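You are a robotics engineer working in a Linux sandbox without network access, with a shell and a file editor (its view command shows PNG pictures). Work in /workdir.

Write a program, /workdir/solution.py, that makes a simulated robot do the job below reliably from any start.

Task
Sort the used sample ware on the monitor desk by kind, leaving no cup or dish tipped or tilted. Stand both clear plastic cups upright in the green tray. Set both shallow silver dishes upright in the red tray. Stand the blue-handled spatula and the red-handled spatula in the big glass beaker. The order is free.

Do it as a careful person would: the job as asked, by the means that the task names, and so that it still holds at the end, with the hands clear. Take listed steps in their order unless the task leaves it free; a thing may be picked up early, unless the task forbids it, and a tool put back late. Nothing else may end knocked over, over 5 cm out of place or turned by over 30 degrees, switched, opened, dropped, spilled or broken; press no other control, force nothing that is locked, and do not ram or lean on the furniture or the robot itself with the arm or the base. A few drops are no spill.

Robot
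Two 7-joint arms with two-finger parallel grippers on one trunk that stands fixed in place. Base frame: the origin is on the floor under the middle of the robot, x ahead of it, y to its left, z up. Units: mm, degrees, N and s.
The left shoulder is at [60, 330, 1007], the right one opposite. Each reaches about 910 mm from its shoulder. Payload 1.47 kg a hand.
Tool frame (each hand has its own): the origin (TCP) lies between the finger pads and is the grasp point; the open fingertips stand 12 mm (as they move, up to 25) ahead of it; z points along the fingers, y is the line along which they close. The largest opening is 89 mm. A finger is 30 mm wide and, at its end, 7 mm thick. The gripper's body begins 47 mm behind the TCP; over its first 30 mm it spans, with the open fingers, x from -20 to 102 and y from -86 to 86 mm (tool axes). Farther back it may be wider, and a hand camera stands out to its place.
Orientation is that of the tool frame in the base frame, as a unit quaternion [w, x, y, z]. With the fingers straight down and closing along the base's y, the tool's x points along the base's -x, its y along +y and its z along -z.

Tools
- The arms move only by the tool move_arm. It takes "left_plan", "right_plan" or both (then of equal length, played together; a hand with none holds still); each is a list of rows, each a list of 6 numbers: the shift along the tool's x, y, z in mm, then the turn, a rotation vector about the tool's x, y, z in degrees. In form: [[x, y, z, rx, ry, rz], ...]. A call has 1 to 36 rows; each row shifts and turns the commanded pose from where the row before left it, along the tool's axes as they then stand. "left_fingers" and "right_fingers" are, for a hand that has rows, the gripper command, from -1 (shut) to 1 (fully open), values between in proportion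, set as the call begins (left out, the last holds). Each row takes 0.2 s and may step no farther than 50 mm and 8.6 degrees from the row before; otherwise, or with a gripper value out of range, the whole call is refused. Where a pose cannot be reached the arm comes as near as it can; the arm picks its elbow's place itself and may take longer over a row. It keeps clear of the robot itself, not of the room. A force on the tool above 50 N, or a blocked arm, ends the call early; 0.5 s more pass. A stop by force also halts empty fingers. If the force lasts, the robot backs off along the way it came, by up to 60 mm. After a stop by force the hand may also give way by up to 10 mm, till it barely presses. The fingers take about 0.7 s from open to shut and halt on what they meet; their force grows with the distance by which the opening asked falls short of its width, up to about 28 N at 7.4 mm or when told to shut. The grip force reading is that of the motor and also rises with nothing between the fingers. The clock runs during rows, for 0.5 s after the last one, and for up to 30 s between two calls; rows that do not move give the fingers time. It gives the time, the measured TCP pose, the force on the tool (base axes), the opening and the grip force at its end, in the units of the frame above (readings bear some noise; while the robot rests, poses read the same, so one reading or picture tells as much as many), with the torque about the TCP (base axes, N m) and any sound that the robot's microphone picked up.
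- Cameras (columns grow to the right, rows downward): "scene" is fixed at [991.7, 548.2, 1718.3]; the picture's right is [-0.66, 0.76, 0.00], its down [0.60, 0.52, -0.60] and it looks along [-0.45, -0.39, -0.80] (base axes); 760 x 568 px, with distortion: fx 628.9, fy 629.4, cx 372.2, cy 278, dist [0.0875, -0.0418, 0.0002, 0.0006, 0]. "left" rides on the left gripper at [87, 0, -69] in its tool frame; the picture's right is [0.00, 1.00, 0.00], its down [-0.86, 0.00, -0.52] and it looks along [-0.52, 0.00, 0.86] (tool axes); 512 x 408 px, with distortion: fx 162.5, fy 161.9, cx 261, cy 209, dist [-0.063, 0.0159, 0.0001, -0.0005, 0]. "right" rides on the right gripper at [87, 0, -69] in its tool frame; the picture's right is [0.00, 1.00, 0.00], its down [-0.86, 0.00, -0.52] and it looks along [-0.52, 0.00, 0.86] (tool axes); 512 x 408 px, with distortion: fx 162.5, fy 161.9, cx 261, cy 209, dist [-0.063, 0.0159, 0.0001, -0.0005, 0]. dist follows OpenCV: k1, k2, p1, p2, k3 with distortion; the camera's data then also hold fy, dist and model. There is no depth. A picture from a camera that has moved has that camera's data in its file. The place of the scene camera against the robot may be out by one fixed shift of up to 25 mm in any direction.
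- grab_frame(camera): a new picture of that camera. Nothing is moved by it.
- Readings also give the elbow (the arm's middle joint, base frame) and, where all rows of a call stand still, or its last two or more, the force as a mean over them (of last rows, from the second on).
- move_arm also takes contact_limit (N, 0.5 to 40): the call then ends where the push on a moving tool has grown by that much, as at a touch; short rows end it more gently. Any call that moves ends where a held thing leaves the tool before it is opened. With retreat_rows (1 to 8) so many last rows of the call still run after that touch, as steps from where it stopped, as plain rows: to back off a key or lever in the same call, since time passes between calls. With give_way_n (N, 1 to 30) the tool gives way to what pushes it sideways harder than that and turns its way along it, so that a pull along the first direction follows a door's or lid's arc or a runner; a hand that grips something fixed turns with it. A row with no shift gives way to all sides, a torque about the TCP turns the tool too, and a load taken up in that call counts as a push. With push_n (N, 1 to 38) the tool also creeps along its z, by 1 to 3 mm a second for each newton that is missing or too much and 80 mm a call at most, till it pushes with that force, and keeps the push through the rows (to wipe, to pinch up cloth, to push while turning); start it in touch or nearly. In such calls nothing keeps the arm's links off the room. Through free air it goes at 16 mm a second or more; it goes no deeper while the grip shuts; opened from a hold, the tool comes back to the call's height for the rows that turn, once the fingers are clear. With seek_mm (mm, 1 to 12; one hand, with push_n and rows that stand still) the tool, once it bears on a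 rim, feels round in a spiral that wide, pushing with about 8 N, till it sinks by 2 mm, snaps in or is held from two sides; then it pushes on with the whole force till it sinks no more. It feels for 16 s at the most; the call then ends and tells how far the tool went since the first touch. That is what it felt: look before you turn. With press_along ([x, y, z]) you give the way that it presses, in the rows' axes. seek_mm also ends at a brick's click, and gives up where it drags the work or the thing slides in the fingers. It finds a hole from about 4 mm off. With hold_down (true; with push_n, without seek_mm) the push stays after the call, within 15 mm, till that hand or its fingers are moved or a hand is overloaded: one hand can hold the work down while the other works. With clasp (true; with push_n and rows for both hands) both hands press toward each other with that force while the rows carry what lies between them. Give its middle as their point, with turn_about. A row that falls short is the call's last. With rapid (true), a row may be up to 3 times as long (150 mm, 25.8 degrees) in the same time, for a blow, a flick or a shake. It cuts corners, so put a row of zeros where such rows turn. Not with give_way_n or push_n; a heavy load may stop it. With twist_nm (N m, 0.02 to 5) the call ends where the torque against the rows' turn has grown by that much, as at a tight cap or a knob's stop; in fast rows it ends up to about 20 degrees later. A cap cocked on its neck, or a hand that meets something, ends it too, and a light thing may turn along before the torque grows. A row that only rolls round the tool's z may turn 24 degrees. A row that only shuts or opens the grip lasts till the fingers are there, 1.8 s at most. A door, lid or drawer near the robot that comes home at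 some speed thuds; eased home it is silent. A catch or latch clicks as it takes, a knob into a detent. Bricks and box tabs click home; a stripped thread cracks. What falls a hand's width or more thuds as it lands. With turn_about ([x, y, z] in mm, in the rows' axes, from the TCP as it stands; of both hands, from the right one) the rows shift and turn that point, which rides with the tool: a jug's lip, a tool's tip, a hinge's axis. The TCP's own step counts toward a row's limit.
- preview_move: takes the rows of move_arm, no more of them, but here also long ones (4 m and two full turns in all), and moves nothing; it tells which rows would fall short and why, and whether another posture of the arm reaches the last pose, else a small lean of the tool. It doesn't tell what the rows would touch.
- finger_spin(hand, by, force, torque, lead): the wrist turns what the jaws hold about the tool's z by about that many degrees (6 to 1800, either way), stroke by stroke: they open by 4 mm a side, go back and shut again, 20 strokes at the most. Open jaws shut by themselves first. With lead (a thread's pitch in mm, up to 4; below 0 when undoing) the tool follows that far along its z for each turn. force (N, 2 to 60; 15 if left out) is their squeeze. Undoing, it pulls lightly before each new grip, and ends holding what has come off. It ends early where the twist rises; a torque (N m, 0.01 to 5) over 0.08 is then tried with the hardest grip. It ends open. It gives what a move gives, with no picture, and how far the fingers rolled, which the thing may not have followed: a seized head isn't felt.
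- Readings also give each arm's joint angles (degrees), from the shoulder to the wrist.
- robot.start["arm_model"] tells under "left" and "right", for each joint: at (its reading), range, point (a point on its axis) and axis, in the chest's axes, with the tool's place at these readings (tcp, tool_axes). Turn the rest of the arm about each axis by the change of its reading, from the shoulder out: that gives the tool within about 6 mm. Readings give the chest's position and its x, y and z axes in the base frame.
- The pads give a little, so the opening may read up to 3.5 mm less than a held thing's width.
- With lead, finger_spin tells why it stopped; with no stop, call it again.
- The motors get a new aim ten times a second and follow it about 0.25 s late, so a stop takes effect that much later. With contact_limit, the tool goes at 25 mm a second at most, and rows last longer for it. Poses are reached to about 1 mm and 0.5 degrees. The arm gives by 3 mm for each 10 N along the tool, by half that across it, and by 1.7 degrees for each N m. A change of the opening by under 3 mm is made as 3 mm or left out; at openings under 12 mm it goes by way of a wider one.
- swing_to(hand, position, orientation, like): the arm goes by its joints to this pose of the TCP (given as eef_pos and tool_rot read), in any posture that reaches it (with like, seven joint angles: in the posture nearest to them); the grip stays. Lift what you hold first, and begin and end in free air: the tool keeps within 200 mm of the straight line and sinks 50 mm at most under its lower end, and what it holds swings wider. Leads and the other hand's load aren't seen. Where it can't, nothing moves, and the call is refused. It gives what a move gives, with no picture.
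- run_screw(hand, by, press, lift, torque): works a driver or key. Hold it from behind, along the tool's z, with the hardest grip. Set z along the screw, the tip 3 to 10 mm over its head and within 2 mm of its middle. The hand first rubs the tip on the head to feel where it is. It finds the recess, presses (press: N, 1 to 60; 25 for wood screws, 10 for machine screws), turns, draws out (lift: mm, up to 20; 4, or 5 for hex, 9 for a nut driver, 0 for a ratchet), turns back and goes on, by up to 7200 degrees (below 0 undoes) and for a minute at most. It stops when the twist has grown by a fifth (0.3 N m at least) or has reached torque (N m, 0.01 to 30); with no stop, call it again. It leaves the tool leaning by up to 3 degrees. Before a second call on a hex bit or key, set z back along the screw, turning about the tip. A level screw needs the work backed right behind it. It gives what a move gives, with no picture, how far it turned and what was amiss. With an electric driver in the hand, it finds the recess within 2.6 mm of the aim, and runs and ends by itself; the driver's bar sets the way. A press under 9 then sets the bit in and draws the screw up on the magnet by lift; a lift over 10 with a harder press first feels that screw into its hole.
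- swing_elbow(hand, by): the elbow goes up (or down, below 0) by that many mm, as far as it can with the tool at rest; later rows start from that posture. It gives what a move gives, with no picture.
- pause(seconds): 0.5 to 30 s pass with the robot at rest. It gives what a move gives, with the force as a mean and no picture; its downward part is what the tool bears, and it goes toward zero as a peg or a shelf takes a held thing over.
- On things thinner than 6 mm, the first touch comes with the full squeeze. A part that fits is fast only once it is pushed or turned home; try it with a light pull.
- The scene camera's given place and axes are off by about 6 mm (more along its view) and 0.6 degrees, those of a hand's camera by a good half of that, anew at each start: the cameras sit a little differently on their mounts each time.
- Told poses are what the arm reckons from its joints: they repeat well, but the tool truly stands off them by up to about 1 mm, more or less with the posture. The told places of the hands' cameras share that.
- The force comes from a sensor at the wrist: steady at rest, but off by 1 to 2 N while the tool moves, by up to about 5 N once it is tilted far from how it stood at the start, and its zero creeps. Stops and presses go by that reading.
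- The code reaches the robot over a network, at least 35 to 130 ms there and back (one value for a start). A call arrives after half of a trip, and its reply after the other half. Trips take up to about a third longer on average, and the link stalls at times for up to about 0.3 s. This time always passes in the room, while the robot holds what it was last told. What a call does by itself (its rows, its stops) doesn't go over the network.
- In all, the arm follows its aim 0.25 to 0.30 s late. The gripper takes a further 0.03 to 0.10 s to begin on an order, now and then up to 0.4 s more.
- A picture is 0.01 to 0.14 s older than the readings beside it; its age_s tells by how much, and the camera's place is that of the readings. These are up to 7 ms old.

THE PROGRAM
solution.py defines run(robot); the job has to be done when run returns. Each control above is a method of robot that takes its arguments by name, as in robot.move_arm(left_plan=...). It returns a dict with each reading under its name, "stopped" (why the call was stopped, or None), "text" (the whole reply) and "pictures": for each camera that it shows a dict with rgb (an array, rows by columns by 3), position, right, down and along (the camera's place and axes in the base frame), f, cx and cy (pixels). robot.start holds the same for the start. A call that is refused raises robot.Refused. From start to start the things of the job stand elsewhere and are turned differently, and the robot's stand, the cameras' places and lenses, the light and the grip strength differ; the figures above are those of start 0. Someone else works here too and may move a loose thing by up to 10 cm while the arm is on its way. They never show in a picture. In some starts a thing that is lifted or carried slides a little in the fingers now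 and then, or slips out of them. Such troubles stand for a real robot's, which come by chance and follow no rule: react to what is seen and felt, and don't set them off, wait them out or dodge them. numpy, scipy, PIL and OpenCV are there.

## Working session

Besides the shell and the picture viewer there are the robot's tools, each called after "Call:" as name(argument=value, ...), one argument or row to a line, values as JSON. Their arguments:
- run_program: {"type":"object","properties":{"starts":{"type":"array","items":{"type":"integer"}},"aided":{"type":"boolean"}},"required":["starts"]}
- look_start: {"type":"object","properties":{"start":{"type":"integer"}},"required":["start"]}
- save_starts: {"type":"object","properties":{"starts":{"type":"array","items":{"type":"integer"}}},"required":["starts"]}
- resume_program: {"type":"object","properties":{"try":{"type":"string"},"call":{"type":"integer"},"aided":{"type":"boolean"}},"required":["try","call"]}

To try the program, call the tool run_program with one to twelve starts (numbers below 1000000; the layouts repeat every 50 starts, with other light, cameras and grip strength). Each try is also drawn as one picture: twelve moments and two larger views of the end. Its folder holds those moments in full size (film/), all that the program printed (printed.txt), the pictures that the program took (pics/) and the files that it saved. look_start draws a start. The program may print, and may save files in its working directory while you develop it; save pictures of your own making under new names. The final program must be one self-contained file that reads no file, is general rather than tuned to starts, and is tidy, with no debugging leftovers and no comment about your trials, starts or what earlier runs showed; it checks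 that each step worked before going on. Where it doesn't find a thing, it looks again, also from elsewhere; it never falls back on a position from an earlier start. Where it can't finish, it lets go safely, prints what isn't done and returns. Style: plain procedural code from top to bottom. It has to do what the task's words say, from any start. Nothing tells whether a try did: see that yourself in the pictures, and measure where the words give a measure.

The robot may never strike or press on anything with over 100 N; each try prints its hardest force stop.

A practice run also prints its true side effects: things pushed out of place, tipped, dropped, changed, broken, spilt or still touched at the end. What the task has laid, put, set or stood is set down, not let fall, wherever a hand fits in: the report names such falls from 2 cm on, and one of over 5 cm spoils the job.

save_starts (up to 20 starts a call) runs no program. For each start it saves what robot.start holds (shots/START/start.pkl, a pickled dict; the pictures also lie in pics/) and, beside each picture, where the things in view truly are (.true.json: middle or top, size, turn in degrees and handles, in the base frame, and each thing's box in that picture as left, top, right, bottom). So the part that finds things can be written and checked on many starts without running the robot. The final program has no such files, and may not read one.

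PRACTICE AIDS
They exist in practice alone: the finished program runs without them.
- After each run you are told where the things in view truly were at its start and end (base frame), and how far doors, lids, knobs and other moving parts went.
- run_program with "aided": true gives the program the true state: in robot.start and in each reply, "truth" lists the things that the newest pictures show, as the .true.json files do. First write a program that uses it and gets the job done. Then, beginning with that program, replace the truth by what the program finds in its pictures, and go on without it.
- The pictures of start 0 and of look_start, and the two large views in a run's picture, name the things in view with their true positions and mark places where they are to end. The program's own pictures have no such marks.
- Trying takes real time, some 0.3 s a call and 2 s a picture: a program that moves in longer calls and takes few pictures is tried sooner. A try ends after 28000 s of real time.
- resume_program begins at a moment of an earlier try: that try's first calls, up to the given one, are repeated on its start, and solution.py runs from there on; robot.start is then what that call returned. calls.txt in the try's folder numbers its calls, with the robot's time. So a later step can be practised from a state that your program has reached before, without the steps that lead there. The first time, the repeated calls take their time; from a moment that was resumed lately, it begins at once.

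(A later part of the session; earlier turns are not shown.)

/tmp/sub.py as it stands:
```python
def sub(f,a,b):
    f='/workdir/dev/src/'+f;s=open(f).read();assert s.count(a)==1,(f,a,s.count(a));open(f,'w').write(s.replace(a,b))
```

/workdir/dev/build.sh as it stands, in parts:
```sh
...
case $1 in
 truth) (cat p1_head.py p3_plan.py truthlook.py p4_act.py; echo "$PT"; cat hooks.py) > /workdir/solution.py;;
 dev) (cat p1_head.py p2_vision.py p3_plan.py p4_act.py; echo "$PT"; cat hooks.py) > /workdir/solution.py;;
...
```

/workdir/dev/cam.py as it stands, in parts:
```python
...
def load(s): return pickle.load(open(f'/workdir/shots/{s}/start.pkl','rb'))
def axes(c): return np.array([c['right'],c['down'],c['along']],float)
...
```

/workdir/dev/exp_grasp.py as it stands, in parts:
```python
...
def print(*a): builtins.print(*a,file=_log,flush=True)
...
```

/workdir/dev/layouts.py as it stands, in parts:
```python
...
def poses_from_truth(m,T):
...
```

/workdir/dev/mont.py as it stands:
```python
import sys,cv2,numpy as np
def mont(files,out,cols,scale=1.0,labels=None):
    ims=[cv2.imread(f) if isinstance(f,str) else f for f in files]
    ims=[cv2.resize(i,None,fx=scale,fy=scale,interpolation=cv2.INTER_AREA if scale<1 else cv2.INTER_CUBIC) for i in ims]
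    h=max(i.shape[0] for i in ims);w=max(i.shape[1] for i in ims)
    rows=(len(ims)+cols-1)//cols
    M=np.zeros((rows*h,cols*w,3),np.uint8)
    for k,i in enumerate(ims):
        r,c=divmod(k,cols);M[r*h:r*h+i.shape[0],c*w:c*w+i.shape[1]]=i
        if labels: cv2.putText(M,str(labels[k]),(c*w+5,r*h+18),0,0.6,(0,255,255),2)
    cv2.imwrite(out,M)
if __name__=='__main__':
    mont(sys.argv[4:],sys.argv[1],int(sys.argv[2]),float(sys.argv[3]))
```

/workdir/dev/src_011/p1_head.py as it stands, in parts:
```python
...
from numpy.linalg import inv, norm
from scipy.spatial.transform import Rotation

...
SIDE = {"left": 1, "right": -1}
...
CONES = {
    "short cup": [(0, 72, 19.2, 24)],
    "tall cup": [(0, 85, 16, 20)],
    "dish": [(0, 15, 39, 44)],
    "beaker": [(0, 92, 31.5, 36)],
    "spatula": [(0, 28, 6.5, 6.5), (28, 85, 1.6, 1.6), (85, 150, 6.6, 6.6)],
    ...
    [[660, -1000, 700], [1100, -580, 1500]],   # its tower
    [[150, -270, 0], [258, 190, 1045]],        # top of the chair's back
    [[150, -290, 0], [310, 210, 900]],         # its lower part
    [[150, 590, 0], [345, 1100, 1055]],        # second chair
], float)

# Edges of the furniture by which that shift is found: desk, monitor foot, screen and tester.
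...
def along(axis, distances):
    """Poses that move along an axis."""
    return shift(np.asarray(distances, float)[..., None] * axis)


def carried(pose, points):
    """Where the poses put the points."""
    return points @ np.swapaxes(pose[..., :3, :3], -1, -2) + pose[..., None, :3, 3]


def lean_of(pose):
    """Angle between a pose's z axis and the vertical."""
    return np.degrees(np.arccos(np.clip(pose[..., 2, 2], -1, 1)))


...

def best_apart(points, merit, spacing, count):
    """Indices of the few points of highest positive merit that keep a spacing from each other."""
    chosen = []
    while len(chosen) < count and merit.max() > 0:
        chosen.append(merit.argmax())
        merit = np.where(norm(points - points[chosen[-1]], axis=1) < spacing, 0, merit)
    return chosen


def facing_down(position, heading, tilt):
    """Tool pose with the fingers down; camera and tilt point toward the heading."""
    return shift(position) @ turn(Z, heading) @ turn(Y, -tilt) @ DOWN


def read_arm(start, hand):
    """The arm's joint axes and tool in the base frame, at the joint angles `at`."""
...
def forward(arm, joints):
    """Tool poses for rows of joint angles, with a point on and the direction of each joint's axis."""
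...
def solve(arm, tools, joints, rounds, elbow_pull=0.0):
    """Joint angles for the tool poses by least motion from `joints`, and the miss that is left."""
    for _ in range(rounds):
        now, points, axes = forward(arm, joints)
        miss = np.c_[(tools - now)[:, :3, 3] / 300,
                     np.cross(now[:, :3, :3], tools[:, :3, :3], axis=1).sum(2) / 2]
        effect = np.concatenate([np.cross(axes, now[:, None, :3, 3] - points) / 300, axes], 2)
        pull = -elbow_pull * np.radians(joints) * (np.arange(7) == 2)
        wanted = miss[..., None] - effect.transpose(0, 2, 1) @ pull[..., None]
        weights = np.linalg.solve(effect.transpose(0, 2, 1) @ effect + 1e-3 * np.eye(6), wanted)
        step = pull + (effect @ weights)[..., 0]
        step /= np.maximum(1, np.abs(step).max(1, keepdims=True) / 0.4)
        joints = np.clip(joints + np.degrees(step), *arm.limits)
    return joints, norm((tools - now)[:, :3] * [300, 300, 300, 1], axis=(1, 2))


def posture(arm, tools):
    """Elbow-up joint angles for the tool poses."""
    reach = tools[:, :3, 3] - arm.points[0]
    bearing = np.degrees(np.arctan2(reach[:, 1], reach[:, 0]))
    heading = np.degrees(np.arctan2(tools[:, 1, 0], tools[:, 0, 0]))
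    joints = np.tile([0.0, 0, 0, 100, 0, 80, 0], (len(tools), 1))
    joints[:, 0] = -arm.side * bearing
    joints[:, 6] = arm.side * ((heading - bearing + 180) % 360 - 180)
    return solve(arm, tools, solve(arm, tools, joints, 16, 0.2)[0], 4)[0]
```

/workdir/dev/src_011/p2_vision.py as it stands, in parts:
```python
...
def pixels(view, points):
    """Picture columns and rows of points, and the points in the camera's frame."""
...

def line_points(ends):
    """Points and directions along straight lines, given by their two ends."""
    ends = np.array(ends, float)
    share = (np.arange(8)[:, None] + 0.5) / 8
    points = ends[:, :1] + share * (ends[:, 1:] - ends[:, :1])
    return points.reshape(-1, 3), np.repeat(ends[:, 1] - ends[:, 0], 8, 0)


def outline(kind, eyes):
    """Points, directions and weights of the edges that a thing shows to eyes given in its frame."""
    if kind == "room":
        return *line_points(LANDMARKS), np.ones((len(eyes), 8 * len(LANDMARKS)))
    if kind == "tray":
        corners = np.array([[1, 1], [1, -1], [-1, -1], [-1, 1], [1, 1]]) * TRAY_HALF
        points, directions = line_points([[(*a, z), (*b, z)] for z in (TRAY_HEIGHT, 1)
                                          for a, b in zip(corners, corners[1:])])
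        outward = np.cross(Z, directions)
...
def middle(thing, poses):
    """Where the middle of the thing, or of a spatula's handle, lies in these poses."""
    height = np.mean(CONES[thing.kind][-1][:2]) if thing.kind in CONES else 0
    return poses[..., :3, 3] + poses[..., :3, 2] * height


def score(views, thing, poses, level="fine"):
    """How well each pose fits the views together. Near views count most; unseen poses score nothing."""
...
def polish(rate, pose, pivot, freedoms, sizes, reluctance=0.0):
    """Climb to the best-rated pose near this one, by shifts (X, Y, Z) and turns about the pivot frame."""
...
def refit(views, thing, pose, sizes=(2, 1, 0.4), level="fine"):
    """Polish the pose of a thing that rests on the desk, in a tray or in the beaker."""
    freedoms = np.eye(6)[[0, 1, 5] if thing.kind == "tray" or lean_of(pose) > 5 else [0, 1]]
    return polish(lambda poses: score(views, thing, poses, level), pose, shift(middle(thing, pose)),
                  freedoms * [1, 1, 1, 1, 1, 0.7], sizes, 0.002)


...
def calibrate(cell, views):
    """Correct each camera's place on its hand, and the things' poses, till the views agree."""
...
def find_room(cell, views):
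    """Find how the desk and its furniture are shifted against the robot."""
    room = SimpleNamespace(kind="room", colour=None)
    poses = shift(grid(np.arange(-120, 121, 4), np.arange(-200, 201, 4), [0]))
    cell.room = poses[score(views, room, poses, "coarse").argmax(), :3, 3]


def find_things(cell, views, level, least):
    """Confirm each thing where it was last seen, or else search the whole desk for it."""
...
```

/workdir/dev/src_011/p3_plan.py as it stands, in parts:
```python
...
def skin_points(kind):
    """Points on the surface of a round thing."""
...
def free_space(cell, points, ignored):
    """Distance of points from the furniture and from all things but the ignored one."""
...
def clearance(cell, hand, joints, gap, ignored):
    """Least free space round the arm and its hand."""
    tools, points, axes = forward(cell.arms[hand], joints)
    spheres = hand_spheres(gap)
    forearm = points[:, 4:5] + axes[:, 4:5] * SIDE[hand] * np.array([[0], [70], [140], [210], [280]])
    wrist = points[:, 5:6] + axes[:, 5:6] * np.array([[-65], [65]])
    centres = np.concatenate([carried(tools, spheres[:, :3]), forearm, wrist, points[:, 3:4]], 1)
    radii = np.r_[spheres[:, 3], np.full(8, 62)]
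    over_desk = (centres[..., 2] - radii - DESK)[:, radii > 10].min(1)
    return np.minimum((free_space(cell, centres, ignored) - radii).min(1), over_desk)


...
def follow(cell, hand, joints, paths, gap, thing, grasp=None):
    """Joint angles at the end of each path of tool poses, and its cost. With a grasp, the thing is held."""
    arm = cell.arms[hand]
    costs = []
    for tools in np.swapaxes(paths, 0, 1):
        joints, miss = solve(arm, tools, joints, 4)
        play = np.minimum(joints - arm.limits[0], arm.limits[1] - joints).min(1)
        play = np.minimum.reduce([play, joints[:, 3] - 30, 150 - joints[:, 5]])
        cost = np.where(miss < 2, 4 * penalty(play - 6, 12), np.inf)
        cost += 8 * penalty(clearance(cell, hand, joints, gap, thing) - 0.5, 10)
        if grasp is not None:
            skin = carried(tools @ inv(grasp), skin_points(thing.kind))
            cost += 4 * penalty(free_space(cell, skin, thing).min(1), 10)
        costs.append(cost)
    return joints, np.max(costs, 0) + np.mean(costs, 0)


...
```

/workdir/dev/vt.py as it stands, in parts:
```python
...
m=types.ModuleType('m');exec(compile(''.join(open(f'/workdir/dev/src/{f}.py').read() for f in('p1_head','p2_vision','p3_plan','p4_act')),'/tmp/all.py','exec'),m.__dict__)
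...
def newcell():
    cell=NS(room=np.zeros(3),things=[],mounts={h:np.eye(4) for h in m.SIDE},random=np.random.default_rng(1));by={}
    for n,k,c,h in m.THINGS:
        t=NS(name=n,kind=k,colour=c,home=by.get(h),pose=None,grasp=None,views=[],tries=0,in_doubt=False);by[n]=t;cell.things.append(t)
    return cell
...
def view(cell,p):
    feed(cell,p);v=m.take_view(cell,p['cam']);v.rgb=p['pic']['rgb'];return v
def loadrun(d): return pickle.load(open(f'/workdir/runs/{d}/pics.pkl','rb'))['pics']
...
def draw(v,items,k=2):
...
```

```bash
cd /workdir; python - <<'E'
exec(open('/tmp/sub.py').read())
sub('p1_head.py',"from scipy.spatial.transform","from scipy.spatial.distance import cdist\nfrom scipy.spatial.transform")
sub('p1_head.py',"""    [[150, -270, 0], [258, 190, 1045]],        # top of the chair's back
    [[150, -290, 0], [310, 210, 900]],         # its lower part
    [[150, 590, 0], [345, 1100, 1055]],        # second chair
], float)
""","""    [[145, -270, 0], [258, 175, 1030]],        # top of the chair's back
    [[145, -290, 0], [310, 195, 900]],         # its lower part
    [[150, 590, 0], [345, 1100, 1055]],        # second chair
], float)

# The chair's back stands close to the shoulders. Its rim is a tube through these points, and an upper
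# arm is a chain of spheres (toward the other arm, toward the elbow). Their radii add up to RIM_DISTANCE.
CHAIR_RIM = [(241, -251, 940), (214, -231, 998), (181, -159, 1010), (163, -60, 1010),
             (166, 41, 1010), (187, 116, 998), (212, 140, 940)]
UPPER_ARM = np.array([(0, 0), (45, 0), (88, 0), (86, 55), (82, 110), (40, 110), (0, 110), (0, 180), (0, 250)])
RIM_DISTANCE = 74.0
# The first joint is kept turned inward this far, which keeps the shoulder's housing off the chair.
LEAST_INWARD = 22.0
""")
sub('p1_head.py',"""        pull = -elbow_pull * np.radians(joints) * (np.arange(7) == 2)
""","""        inward = np.maximum(joints[:, 2:3], LEAST_INWARD - joints[:, :1])
        pull = elbow_pull * np.radians(inward) * (np.arange(7) == 0)
""")
sub('p1_head.py',"""    joints[:, 0] = -arm.side * bearing
""","""    joints[:, 0] = np.maximum(-arm.side * bearing, LEAST_INWARD)
    joints[:, 2] = -arm.side * bearing - joints[:, 0]
""")
sub('p1_head.py',"solve(arm, tools, joints, 16, 0.2)[0], 4)","solve(arm, tools, joints, 16, 0.6)[0], 4)")
# line_points moves to the head
s=open('dev/src/p2_vision.py').read();i=s.index('def line_points');j=s.index('def outline');lp=s[i:j]
open('dev/src/p2_vision.py','w').write(s[:i]+s[j:])
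sub('p1_head.py',"def best_apart",lp+"def best_apart")
sub('p3_plan.py',"""    return np.minimum((free_space(cell, centres, ignored) - radii).min(1), over_desk)
""","""    upper_arm = points[:, 1:2] - SIDE[hand] * UPPER_ARM @ axes[:, 1:3] - cell.room
    rim = line_points(list(zip(CHAIR_RIM, CHAIR_RIM[1:])))[0]
    off_chair = cdist(upper_arm.reshape(-1, 3), rim).reshape(len(joints), -1).min(1) - RIM_DISTANCE
    return np.minimum.reduce([(free_space(cell, centres, ignored) - radii).min(1), over_desk, 2 * off_chair])
""")
sub('p3_plan.py',"joints[:, 3] - 30, 150 - joints[:, 5]])","joints[:, 3] - 30, 150 - joints[:, 5], np.abs(joints[:, 5]) + 8])")
E
export OMP_NUM_THREADS=1 OPENBLAS_NUM_THREADS=1; cat dev/vt.py | head -40; python /tmp/t14.py
cat > /tmp/t15.py <<'E'
import sys; sys.path.insert(0,'/workdir/dev')
from vt import *
S=pickle.load(open('/workdir/shots/0/start.pkl','rb'));cell=newcell();cell.arms={h:m.read_arm(S,h) for h in m.SIDE}
for h,arm in cell.arms.items():
  for p in ([340,520,1150],[380,480,1150],[360,500,1180]):
    T=m.facing_down(np.array(p)*[1,arm.side,1],0,0)[None];q=m.posture(arm,T);o=[]
    for room in((0,0),(-50,0),(-50,-50),(0,-100),(-50,-100),(50,50),(50,-100),(0,100)):
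        cell.room=np.r_[room,0];o.append(m.clearance(cell,h,q,89,None)[0])
    print(h,p,q[0].round(),'miss %.1f'%m.solve(arm,T,q,1)[1][0],np.array(o).round(),m.forward(arm,q)[1][0,3].round())
E
python /tmp/t15.py
```

```text
"offline harness for vision"
import sys,time,types,pickle,numpy as np,cv2,os
sys.path.insert(0,'/workdir/dev')
from layouts import poses_from_truth
from mont import mont
m=types.ModuleType('m');exec(compile(''.join(open(f'/workdir/dev/src/{f}.py').read() for f in('p1_head','p2_vision','p3_plan','p4_act')),'/tmp/all.py','exec'),m.__dict__)
open('/tmp/all.py','w').write(''.join(open(f'/workdir/dev/src/{f}.py').read() for f in('p1_head','p2_vision','p3_plan','p4_act')))
np.set_printoptions(suppress=True,precision=1,linewidth=200)
NS=types.SimpleNamespace
def newcell():
    cell=NS(room=np.zeros(3),things=[],mounts={h:np.eye(4) for h in m.SIDE},random=np.random.default_rng(1));by={}
    for n,k,c,h in m.THINGS:
        t=NS(name=n,kind=k,colour=c,home=by.get(h),pose=None,grasp=None,views=[],tries=0,in_doubt=False);by[n]=t;cell.things.append(t)
    return cell
def feed(cell,p):
    cell.reading=p['rep'];cell.robot=NS(grab_frame=lambda camera:{'pictures':{camera:p['pic']}})
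def view(cell,p):
    feed(cell,p);v=m.take_view(cell,p['cam']);v.rgb=p['pic']['rgb'];return v
def loadrun(d): return pickle.load(open(f'/workdir/runs/{d}/pics.pkl','rb'))['pics']
def err(t,T):
    "distance to the nearest true thing of that kind"
    if t.pose is None: return None
    P,_=poses_from_truth(m,T);L=P.get(t.name if t.kind=='tray' else t.kind,[])
    if not L: return np.nan
    d=[np.linalg.norm((m.middle(t,t.pose)-m.middle(t,p))[:2]) for p in L];return min(d)
def draw(v,items,k=2):
    im=v.rgb[:,:,::-1].astype(np.float32);im=(255*(im/255)**0.8*(0.6+0.4*v.open[...,None])).astype(np.uint8);im=cv2.resize(im,None,fx=k,fy=k,interpolation=cv2.INTER_CUBIC)
    for t,pose,col in items:
        if pose is None: continue
        P,D,W=m.outline(t.kind,m.carried(np.linalg.inv(pose),v.camera[None,:3,3]))
        u,w,_=m.pixels(v,m.carried(pose[None],P))
        for a,b,c in zip(u[0],w[0],W[0]):
            if c>0.05 and abs(a)<999 and abs(b)<999: cv2.circle(im,(int((a*k+(k-1)/2)*8),int((b*k+(k-1)/2)*8)),7,col,-1,cv2.LINE_AA,3)
    return im
left (470, 440, 1020, 0, 25) [ 22. -34. -36. 142. -20.  43.  -1.] miss 0.0 [110. 116.  98.  57. 102. 123.  30. 149.]
left (600, 330, 1000, 80, 0) [ 22.  14. -25.  96.   6.  72.  76.] miss 0.0 [134.  84.  84. 134.  34. 184. 184. 134.]
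left (560, 170, 1000, -70, 10) [ 22.   5.  -8. 107.  10.  62. -60.] miss 0.0 [181. 131. 131. 181.  81. 169. 185. 176.]
left (480, 40, 1020, -20, 25) [ 37. -10.   0. 128. -11.  39.  24.] miss 0.0 [114. 130. 130. 114. 156.  96.  96. 114.]
right (470, 440, 1020, 0, 25) [ 22. -34. -36. 142. -20.  43.  -1.] miss 0.0 [117.  93.  75. 124. -55. 152. 104. 117.]
right (600, 330, 1000, 80, 0) [ 22.  14. -25.  96.   6.  72.  76.] miss 0.0 [145. 115.  74. 131. -54. 117. 189.  53.]
right (560, 170, 1000, -70, 10) [ 22.   5.  -8. 107.  10.  62. -60.] miss 0.0 [205. 116.  75. 131. -54. 169. 169. 195.]
right (480, 40, 1020, -20, 25) [ 37. -10.   0. 127. -11.  39.  24.] miss 0.0 [114. 130.  83. 114. -50.  96.  96. 114.]
left (520, 480, 1000, 30, 10) [ 22.  -7. -38. 120.  -8.  56.  18.] miss 0.0 [124. 160. 146. 112. 113. 116.  63. 176.]
left (600, 300, 990, -20, 10) [ 22.   6. -21. 109.   6.  56. -22.] miss 0.0 [128.  78.  78. 128.  28. 178. 154. 128.]
left (500, 200, 990, 20, 0) [ 22.  -3.  -5. 116.  -0.  67.  37.] miss 0.0 [184. 163. 163. 207. 113. 136. 173. 176.]
left (600, 20, 1000, -50, 10) [ 29.  22.  -0.  86.   4.  63. -23.] miss 0.0 [150. 100.  99. 149.  49. 169. 199. 157.]
right (520, 480, 1000, 30, 10) [ 22.  -7. -38. 120.  -8.  56.  18.] miss 0.0 [ 77.  45.  69. 100. -54.  85. 130.  53.]
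right (600, 300, 990, -20, 10) [ 22.   6. -21. 109.   6.  56. -22.] miss 0.0 [143. 116.  75. 131. -54.  99. 185.  65.]
right (500, 200, 990, 20, 0) [ 22.  -3.  -5. 116.  -0.  67.  37.] miss 0.0 [179. 116.  75. 131. -54. 136. 136. 155.]
right (600, 20, 1000, -50, 10) [ 29.  22.  -0.  86.   4.  63. -23.] miss 0.0 [149.  99.  77. 131. -50. 170. 167. 156.]
left [340, 520, 1150] [ 22. -34. -36. 109. -20.  99. -12.] miss 0.0 [ 86.  92.  89.  83.  89. 109.  83. 146.] [ -48.  407. 1273.]
left [380, 480, 1150] [ 22. -28. -33. 108. -15.  96.  -9.] miss 0.0 [105. 126. 111.  86. 110. 138.  83. 176.] [ -20.  393. 1287.]
left [360, 500, 1180] [ 22. -29. -34. 102. -16. 102. -12.] miss 0.0 [120. 131. 125. 113. 125. 145. 113. 176.] [ -23.  395. 1285.]
right [340, 520, 1150] [ 22. -34. -36. 109. -20.  99. -12.] miss 0.0 [207. 116.  75. 131.  39. 258. 149. 208.] [ -49. -408. 1273.]
right [380, 480, 1150] [ 22. -28. -33. 108. -15.  96.  -9.] miss 0.0 [192. 116.  75. 131.  39. 223. 138. 168.] [ -20. -393. 1286.]
right [360, 500, 1180] [ 22. -29. -34. 102. -16. 102. -12.] miss 0.0 [202. 116.  75. 131.  39. 240. 165. 188.] [ -23. -396. 1285.]
```

```bash
cd /workdir; export OMP_NUM_THREADS=1 OPENBLAS_NUM_THREADS=1; cat > /tmp/t16.py <<'E'
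"calibrate every 011 run once; store the mounts"
import sys; sys.path.insert(0,'/workdir/dev')
from vt import *
for s in map(int,sys.argv[1:]):
    P=loadrun(f'011_start{s}');cell=newcell();V=[view(cell,p) for p in P[:8]]
    m.find_room(cell,V);m.find_things(cell,V,'coarse',.36);m.calibrate(cell,V);m.find_things(cell,V,'fine',.36)
    pickle.dump((cell.mounts,cell.room,[t.pose for t in cell.things]),open(f'/tmp/cal{s}.pkl','wb'))
    print(s,[i for i,p in enumerate(P) if p['tag'].startswith('survey')],flush=True)
E
(python /tmp/t16.py 13 15 16 17 18 19 > /tmp/a.txt &  python /tmp/t16.py 20 21 22 23 24 > /tmp/b.txt; wait); cat /tmp/a.txt /tmp/b.txt | cut -c1-400
```

```text
13 [0, 1, 2, 3, 4, 5, 6, 7, 50, 51, 52, 53, 54, 55, 56, 57]
15 [0, 1, 2, 3, 4, 5, 6, 7, 41, 42, 43, 44, 45, 46, 47, 48, 63, 64, 65, 66, 67, 68, 69, 70]
16 [0, 1, 2, 3, 4, 5, 6, 7, 50, 51, 52, 53, 54, 55, 56, 57]
17 [0, 1, 2, 3, 4, 5, 6, 7, 20, 21, 22, 23, 24, 25, 26, 27, 63, 64, 65, 66, 67, 68, 69, 70]
18 [0, 1, 2, 3, 4, 5, 6, 7, 57, 58, 59, 60, 61, 62, 63, 64]
19 [0, 1, 2, 3, 4, 5, 6, 7, 49, 50, 51, 52, 53, 54, 55, 56, 64, 65, 66, 67, 68, 69, 70, 71]
20 [0, 1, 2, 3, 4, 5, 6, 7, 50, 51, 52, 53, 54, 55, 56, 57]
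21 [0, 1, 2, 3, 4, 5, 6, 7, 53, 54, 55, 56, 57, 58, 59, 60]
22 [0, 1, 2, 3, 4, 5, 6, 7, 27, 28, 29, 30, 31, 32, 33, 34, 35, 36, 37, 38, 39, 40, 41, 42, 81, 82, 83, 84, 85, 86, 87, 88, 89, 90, 91, 92, 93, 94, 95, 96]
23 [0, 1, 2, 3, 4, 5, 6, 7, 43, 44, 45, 46, 47, 48, 49, 50, 56, 57, 58, 59, 60, 61, 62, 63, 78, 79, 80, 81, 82, 83, 84, 85]
24 [0, 1, 2, 3, 4, 5, 6, 7, 13, 14, 15, 16, 17, 18, 19, 20, 73, 74, 75, 76, 77, 78, 79, 80, 88, 89, 90, 91, 92, 93, 94, 95]
```

```bash
cd /workdir; export OMP_NUM_THREADS=1 OPENBLAS_NUM_THREADS=1; cat > /tmp/t17.py <<'E'
import sys; sys.path.insert(0,'/workdir/dev')
from vt import *
from numpy.linalg import norm,inv
def settle(views,thing,pose):
    def rate(level):
        return lambda poses: m.score(views,thing,poses,level)-np.abs(m.carried(poses,m.skin_points(thing.kind))[...,2].min(1)-m.DESK-2).clip(4,None)*0.01+0.04
    pivot=pose@m.along(m.Z,np.mean(m.CONES[thing.kind][-1][:2]))
    pose,r=m.polish(rate('coarse'),pose,pivot,np.eye(6)[:5],(6,3),0.002)
    return m.polish(rate('fine'),pose,pivot,np.eye(6)[:5],(2,1,0.5),0.002)
for s in map(int,sys.argv[1:]):
    P=loadrun(f'011_start{s}');cell=newcell();cell.mounts,cell.room,poses=pickle.load(open(f'/tmp/cal{s}.pkl','rb'))
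    I=[i for i,p in enumerate(P) if p['tag'].startswith('survey')]
    for k in range(0,len(I),8):
        V=[view(cell,P[i]) for i in I[k:k+8]]
        T=poses_from_truth(m,[t for i in I[k:k+8] for t in P[i]['truth']])[0]
        for t,p in zip(cell.things,poses): t.pose=p if k==0 or not t.home else None
        if k: m.find_things(cell,V,'fine',.27)
        o=[]
        for t in cell.things[3:]:
            if t.pose is None: o.append('None');continue
            r0=m.score(V,t,t.pose[None])[0];p,r=settle(V,t,t.pose)
            q=min(T[t.kind],key=lambda q:norm(m.middle(t,q)-m.middle(t,p)))
            o.append(f'{t.name[:3]} {r0:.2f}+{r-r0:.2f} l{m.lean_of(t.pose):.0f}/{m.lean_of(p):.0f}/{m.lean_of(q):.0f} dz{(m.middle(t,p)-m.middle(t,q))[2]:.0f}')
        print(s,k,' | '.join(o),flush=True)
E
(python /tmp/t17.py 13 15 16 17 18 19 > /tmp/a.txt &  python /tmp/t17.py 20 21 22 23 24 > /tmp/b.txt; wait); cat /tmp/a.txt /tmp/b.txt | cut -c1-400
```

```text
13 0 tal 0.74+0.02 l0/1/0 dz1 | sho 0.74+0.01 l0/1/0 dz-0 | fir 0.66+0.02 l0/1/0 dz-2 | sec 0.53+0.01 l0/1/0 dz1 | red 0.76+0.00 l90/89/90 dz-1 | blu 0.76+0.00 l90/89/90 dz0
13 8 tal 0.56+0.02 l0/2/0 dz1 | sho 0.64+0.01 l0/1/0 dz1 | fir 0.71+0.03 l0/3/0 dz0 | sec 0.60+0.03 l0/5/0 dz0 | red 0.62+0.07 l34/30/34 dz2 | blu 0.53+0.01 l34/34/33 dz-1
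15 0 tal 0.81+0.00 l0/0/0 dz-0 | sho 0.80+0.00 l0/0/0 dz1 | fir 0.70+0.00 l0/1/0 dz-1 | sec 0.51+0.07 l0/5/0 dz0 | red 0.74+0.00 l90/89/90 dz0 | blu 0.75+0.01 l90/89/90 dz0
15 8 tal 0.51+0.03 l0/2/0 dz1 | sho 0.59+0.02 l0/1/0 dz1 | fir 0.73+0.07 l0/3/0 dz2 | sec 0.66+0.04 l0/3/0 dz1 | red 0.75+0.01 l90/89/90 dz-1 | blu 0.75+0.01 l90/89/90 dz0
15 16 tal 0.52+0.03 l0/2/0 dz0 | sho 0.61+0.02 l0/1/0 dz2 | fir 0.73+0.07 l0/3/0 dz2 | sec 0.67+0.05 l0/4/0 dz1 | red 0.66+0.06 l23/20/21 dz-1 | blu 0.46+0.15 l23/15/16 dz2
16 0 tal 0.80+0.00 l0/0/0 dz-0 | sho 0.75+0.00 l0/0/0 dz0 | fir 0.68+0.01 l0/1/0 dz1 | sec 0.56+0.00 l0/0/0 dz-1 | red 0.78+0.00 l90/89/90 dz0 | blu 0.81+0.01 l90/89/90 dz1
16 8 tal 0.55+0.04 l0/2/0 dz0 | sho 0.54+0.04 l0/2/0 dz-0 | fir 0.63+0.03 l0/1/0 dz1 | sec 0.62+0.02 l0/2/0 dz1 | red 0.68+0.01 l34/34/34 dz-0 | blu 0.60+0.03 l34/33/34 dz1
17 0 tal 0.70+0.00 l0/0/0 dz0 | sho 0.75+0.01 l0/1/0 dz1 | fir 0.64+0.01 l0/1/0 dz-1 | sec 0.52+0.04 l0/4/0 dz0 | red 0.77+0.01 l90/89/90 dz0 | blu 0.76+0.01 l90/89/90 dz-0
17 8 tal 0.53+0.03 l0/2/0 dz2 | sho 0.67+0.01 l0/1/0 dz1 | fir 0.64+0.01 l0/1/0 dz-1 | sec 0.55+0.04 l0/5/0 dz0 | red 0.77+0.01 l90/89/90 dz0 | blu 0.76+0.01 l90/90/90 dz-0
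17 16 tal 0.48+0.01 l0/2/0 dz-0 | sho 0.38+0.02 l0/1/0 dz-3 | fir 0.70+0.07 l0/2/0 dz2 | sec 0.59+0.07 l0/3/0 dz3 | red 0.51+0.00 l34/33/34 dz1 | blu 0.67+0.02 l34/33/34 dz2
18 0 tal 0.72+0.00 l0/0/0 dz1 | sho 0.80+0.00 l0/1/0 dz0 | fir 0.63+0.01 l0/1/0 dz-1 | sec 0.48+0.02 l0/3/0 dz-0 | red 0.73+0.01 l90/90/90 dz-2 | blu 0.73+0.00 l90/89/90 dz0
18 8 tal 0.61+0.03 l0/0/0 dz2 | sho 0.51+0.07 l0/1/0 dz3 | fir 0.60+0.02 l0/4/0 dz2 | sec 0.59+0.03 l0/4/0 dz2 | red 0.51+0.02 l34/34/33 dz0 | blu 0.62+0.05 l34/26/34 dz1
19 0 tal 0.74+0.02 l0/1/0 dz1 | sho 0.74+0.00 l0/0/0 dz0 | fir 0.65+0.01 l0/1/0 dz-0 | sec 0.55+0.00 l0/0/0 dz-0 | red 0.81+0.00 l90/89/90 dz-0 | blu 0.76+0.00 l90/89/90 dz0
19 8 tal 0.49+0.01 l0/1/0 dz1 | sho 0.41+0.06 l0/2/0 dz2 | fir 0.66+0.01 l0/2/0 dz0 | sec 0.62+0.04 l0/3/0 dz2 | red 0.81+0.01 l90/89/90 dz-1 | blu 0.62+0.06 l34/32/34 dz2
19 16 tal 0.51+0.01 l0/1/0 dz-1 | sho 0.43+0.06 l0/1/0 dz3 | fir 0.65+0.02 l0/2/0 dz0 | sec 0.62+0.04 l0/2/0 dz3 | red 0.49+0.03 l34/31/34 dz0 | blu 0.52+0.17 l34/29/32 dz3
20 0 tal 0.72+0.00 l0/0/0 dz-0 | sho 0.83+0.00 l0/0/0 dz1 | fir 0.66+0.00 l0/1/0 dz-1 | sec 0.50+0.05 l0/6/0 dz1 | red 0.75+0.01 l90/89/90 dz0 | blu 0.71+0.00 l90/89/90 dz0
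20 8 tal 0.51+0.02 l0/1/0 dz2 | sho 0.65+0.02 l0/2/0 dz3 | fir 0.70+0.08 l0/2/0 dz3 | sec 0.67+0.05 l0/4/0 dz3 | red 0.58+0.01 l34/35/32 dz-2 | blu 0.71+0.02 l34/32/34 dz0
21 0 tal 0.74+0.01 l0/1/0 dz0 | sho 0.80+0.00 l0/0/0 dz0 | fir 0.67+0.00 l0/0/0 dz-0 | sec 0.45+0.02 l0/3/0 dz1 | red 0.70+0.00 l90/90/90 dz0 | blu 0.70+0.00 l90/89/90 dz1
21 8 tal 0.59+0.01 l0/1/0 dz1 | sho 0.49+0.01 l0/1/0 dz1 | fir 0.59+0.07 l0/2/0 dz3 | sec 0.54+0.07 l0/3/0 dz4 | red 0.71+0.03 l34/33/34 dz2 | blu 0.54+0.05 l34/34/34 dz1
22 0 tal 0.76+0.02 l0/1/0 dz0 | sho 0.78+0.01 l0/1/0 dz1 | fir 0.71+0.02 l0/1/0 dz-2 | sec 0.55+0.00 l0/1/0 dz0 | red 0.79+0.01 l90/89/90 dz0 | blu 0.78+0.01 l90/90/90 dz-1
22 8 tal 0.64+0.02 l0/1/0 dz0 | sho 0.66+0.01 l0/1/0 dz1 | fir 0.51+0.02 l0/6/0 dz2 | sec 0.43+0.25 l0/13/13 dz2 | red 0.81+0.01 l90/89/90 dz0 | None
22 16 tal 0.56+0.02 l0/1/0 dz0 | sho 0.57+0.02 l0/2/0 dz1 | fir 0.63+0.03 l0/3/0 dz1 | sec 0.46+0.23 l0/15/13 dz1 | red 0.78+0.01 l90/89/90 dz0 | None
22 24 tal 0.64+0.01 l0/1/0 dz0 | sho 0.67+0.00 l0/0/0 dz0 | fir 0.56+0.05 l0/6/0 dz4 | sec 0.42+0.27 l0/14/14 dz1 | red 0.58+0.02 l34/33/34 dz-1 | None
22 32 tal 0.56+0.01 l0/1/0 dz0 | sho 0.58+0.01 l0/1/0 dz-1 | fir 0.64+0.07 l0/3/0 dz3 | sec 0.44+0.27 l0/15/14 dz1 | red 0.70+0.02 l34/34/34 dz2 | None
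23 0 tal 0.70+0.00 l0/0/0 dz0 | sho 0.75+0.01 l0/1/0 dz-0 | fir 0.65+0.00 l0/1/0 dz-0 | sec 0.52+0.02 l0/2/0 dz-1 | red 0.77+0.01 l90/89/90 dz1 | blu 0.78+0.02 l90/89/90 dz1
23 8 tal 0.56+0.06 l0/1/0 dz3 | sho 0.56+0.03 l0/1/0 dz3 | fir 0.58+0.05 l0/4/0 dz1 | sec 0.54+0.05 l0/6/0 dz-0 | red 0.78+0.01 l90/89/90 dz1 | blu 0.79+0.02 l90/89/90 dz2
23 16 tal 0.56+0.05 l0/1/0 dz3 | sho 0.61+0.01 l0/1/0 dz1 | fir 0.59+0.05 l0/3/0 dz1 | sec 0.54+0.05 l0/5/0 dz-0 | red 0.78+0.01 l90/89/90 dz0 | blu 0.76+0.02 l90/88/90 dz2
23 24 tal 0.55+0.02 l0/1/0 dz0 | sho 0.59+0.01 l0/1/0 dz1 | fir 0.58+0.05 l0/3/0 dz1 | sec 0.54+0.05 l0/6/0 dz-0 | red 0.67+0.01 l34/33/33 dz-1 | blu 0.73+0.01 l34/33/34 dz0
24 0 tal 0.79+0.00 l0/0/0 dz-0 | sho 0.76+0.01 l0/1/0 dz-0 | fir 0.65+0.01 l0/1/0 dz-0 | sec 0.51+0.01 l0/1/0 dz0 | red 0.74+0.02 l90/89/90 dz2 | blu 0.72+0.00 l90/89/90 dz0
24 8 tal 0.50+0.02 l87/86/88 dz-1 | sho 0.73+0.03 l0/2/0 dz-0 | fir 0.69+0.01 l0/1/0 dz-1 | sec 0.50+0.01 l0/2/0 dz0 | red 0.73+0.01 l90/89/90 dz0 | blu 0.68+0.00 l90/89/90 dz0
24 16 tal 0.70+0.01 l0/1/0 dz-1 | sho 0.56+0.01 l0/1/0 dz0 | fir 0.68+0.03 l0/2/0 dz2 | sec 0.60+0.04 l0/5/0 dz3 | red 0.60+0.04 l34/32/33 dz1 | blu 0.69+0.03 l34/32/33 dz-0
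24 24 tal 0.47+0.02 l87/89/0 dz-28 | sho 0.46+0.01 l0/1/0 dz0 | fir 0.69+0.03 l0/2/0 dz2 | sec 0.61+0.04 l0/5/0 dz3 | red 0.60+0.02 l34/33/33 dz0 | blu 0.66+0.01 l34/33/33 dz-0
```

```bash
cd /workdir; export OMP_NUM_THREADS=1 OPENBLAS_NUM_THREADS=1; cat > /tmp/t18.py <<'E'
import sys; sys.path.insert(0,'/workdir/dev')
from vt import *
from numpy.linalg import norm,inv
s=24;P=loadrun(f'011_start{s}');cell=newcell();cell.mounts,cell.room,poses=pickle.load(open(f'/tmp/cal{s}.pkl','rb'))
I=list(range(88,96));V=[view(cell,P[i]) for i in I]
T=poses_from_truth(m,[t for i in I for t in P[i]['truth']])[0]
for t,p in zip(cell.things,poses): t.pose=p if not t.home else None
m.find_things(cell,V,'fine',.27)
t=cell.things[3];q=T['tall cup'][0];print(t.pose,q,m.score(V,t,q[None]),m.refit(V,t,q)[1])
ims=[draw(v,[(t,t.pose,(0,0,255)),(t,q,(0,255,255))],3) for v in V[:3]]
L=[]
for v,im in zip(V,ims):
    u,w,_=m.pixels(v,m.middle(t,q)[None]);im=cv2.copyMakeBorder(im,300,300,300,300,0);x,y=int(u[0]*3)+300,int(w[0]*3)+300;L.append(im[y-250:y+250,x-250:x+250])
cv2.imwrite('/tmp/z.png',np.hstack(L))
E
python /tmp/t18.py; tail -45 runs/011_start24/log.txt | cut -c1-260 | grep -v swin
```

```text
[[  -0.     0.    -1.   609. ]
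 [  -0.    -1.    -0.  -600.2]
 [  -1.     0.     0.   801. ]
 [   0.     0.     0.     1. ]] [[  1.    0.    0.  480. ]
 [  0.    1.    0.  239. ]
 [  0.    0.    1.  788.1]
 [  0.    0.    0.    1. ]] [0.4] 0.4413285610761451
> put tall cup
 #271 t585 move l [567, 145, 896]  gap 37.4  tall(567,147,866 y-127 t1)
 #272 pic 84 left 
 > carry left tall cup True
  #273 t587 move l [562, 152, 896]  gap 37.4  tall(562,153,866 y-128 t1)
  #274 pic 85 left 
  #275 t591 move l [478, 237, 895] [11, -5, -2, 136, 13, 45, -75] gap 37.4  tall(479,239,865 y-141 t1)
  #276 pic 86 left 
 < carry left tall cup True [480.2 237.5 788. ] (1s)
 > set_down left tall cup
  #277 t592 move l [480, 238, 895]  gap 37.4  
  #278 t595 move l [480, 237, 860] [11, -1, -2, 138, 14, 39, -76] gap 37.4 STOP 11 (left hand): the force on the tool changed by as much as was asked; F[0.7, -0.4, -0.4] tall(480,239,831 y-142 t1)
 < set_down left tall cup True (0s)
 #279 t597 move l [480, 237, 860]  gap 59.9  
 #280 t598 move l [476, 255, 969]  gap 59.9  
 #281 pic 87 left 
    ~ tall cup  MOVED 15 (479,238,830 l0) r0.64 e1
    ~ red spatula  MOVED 59 (680,266,890 l34) r0.68 e3
< put tall cup home=True doubt=False (2s)
> survey 
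 #283 pic 88 left 
 #286 pic 89 left 
 #288 pic 90 left 
 #290 pic 91 left 
 #295 pic 92 right 
 #298 pic 93 right 
 #300 pic 94 right 
 #302 pic 95 right 
< survey  green tray:(462,284,785 l0) r0.79 e3 red tray:(556,-368,785 l0) r0.87 e1 beaker:(654,289,831 l0) r0.53 e1 tall cup:(480,238,830 l0) r0.44 e2 short cup:(467,323,824 l0) r0.46 e2 first dish:(562,-412,796 l0) r0.61 e2 second dish:(521,-328,796 l0) r0.69
cpu 344
```

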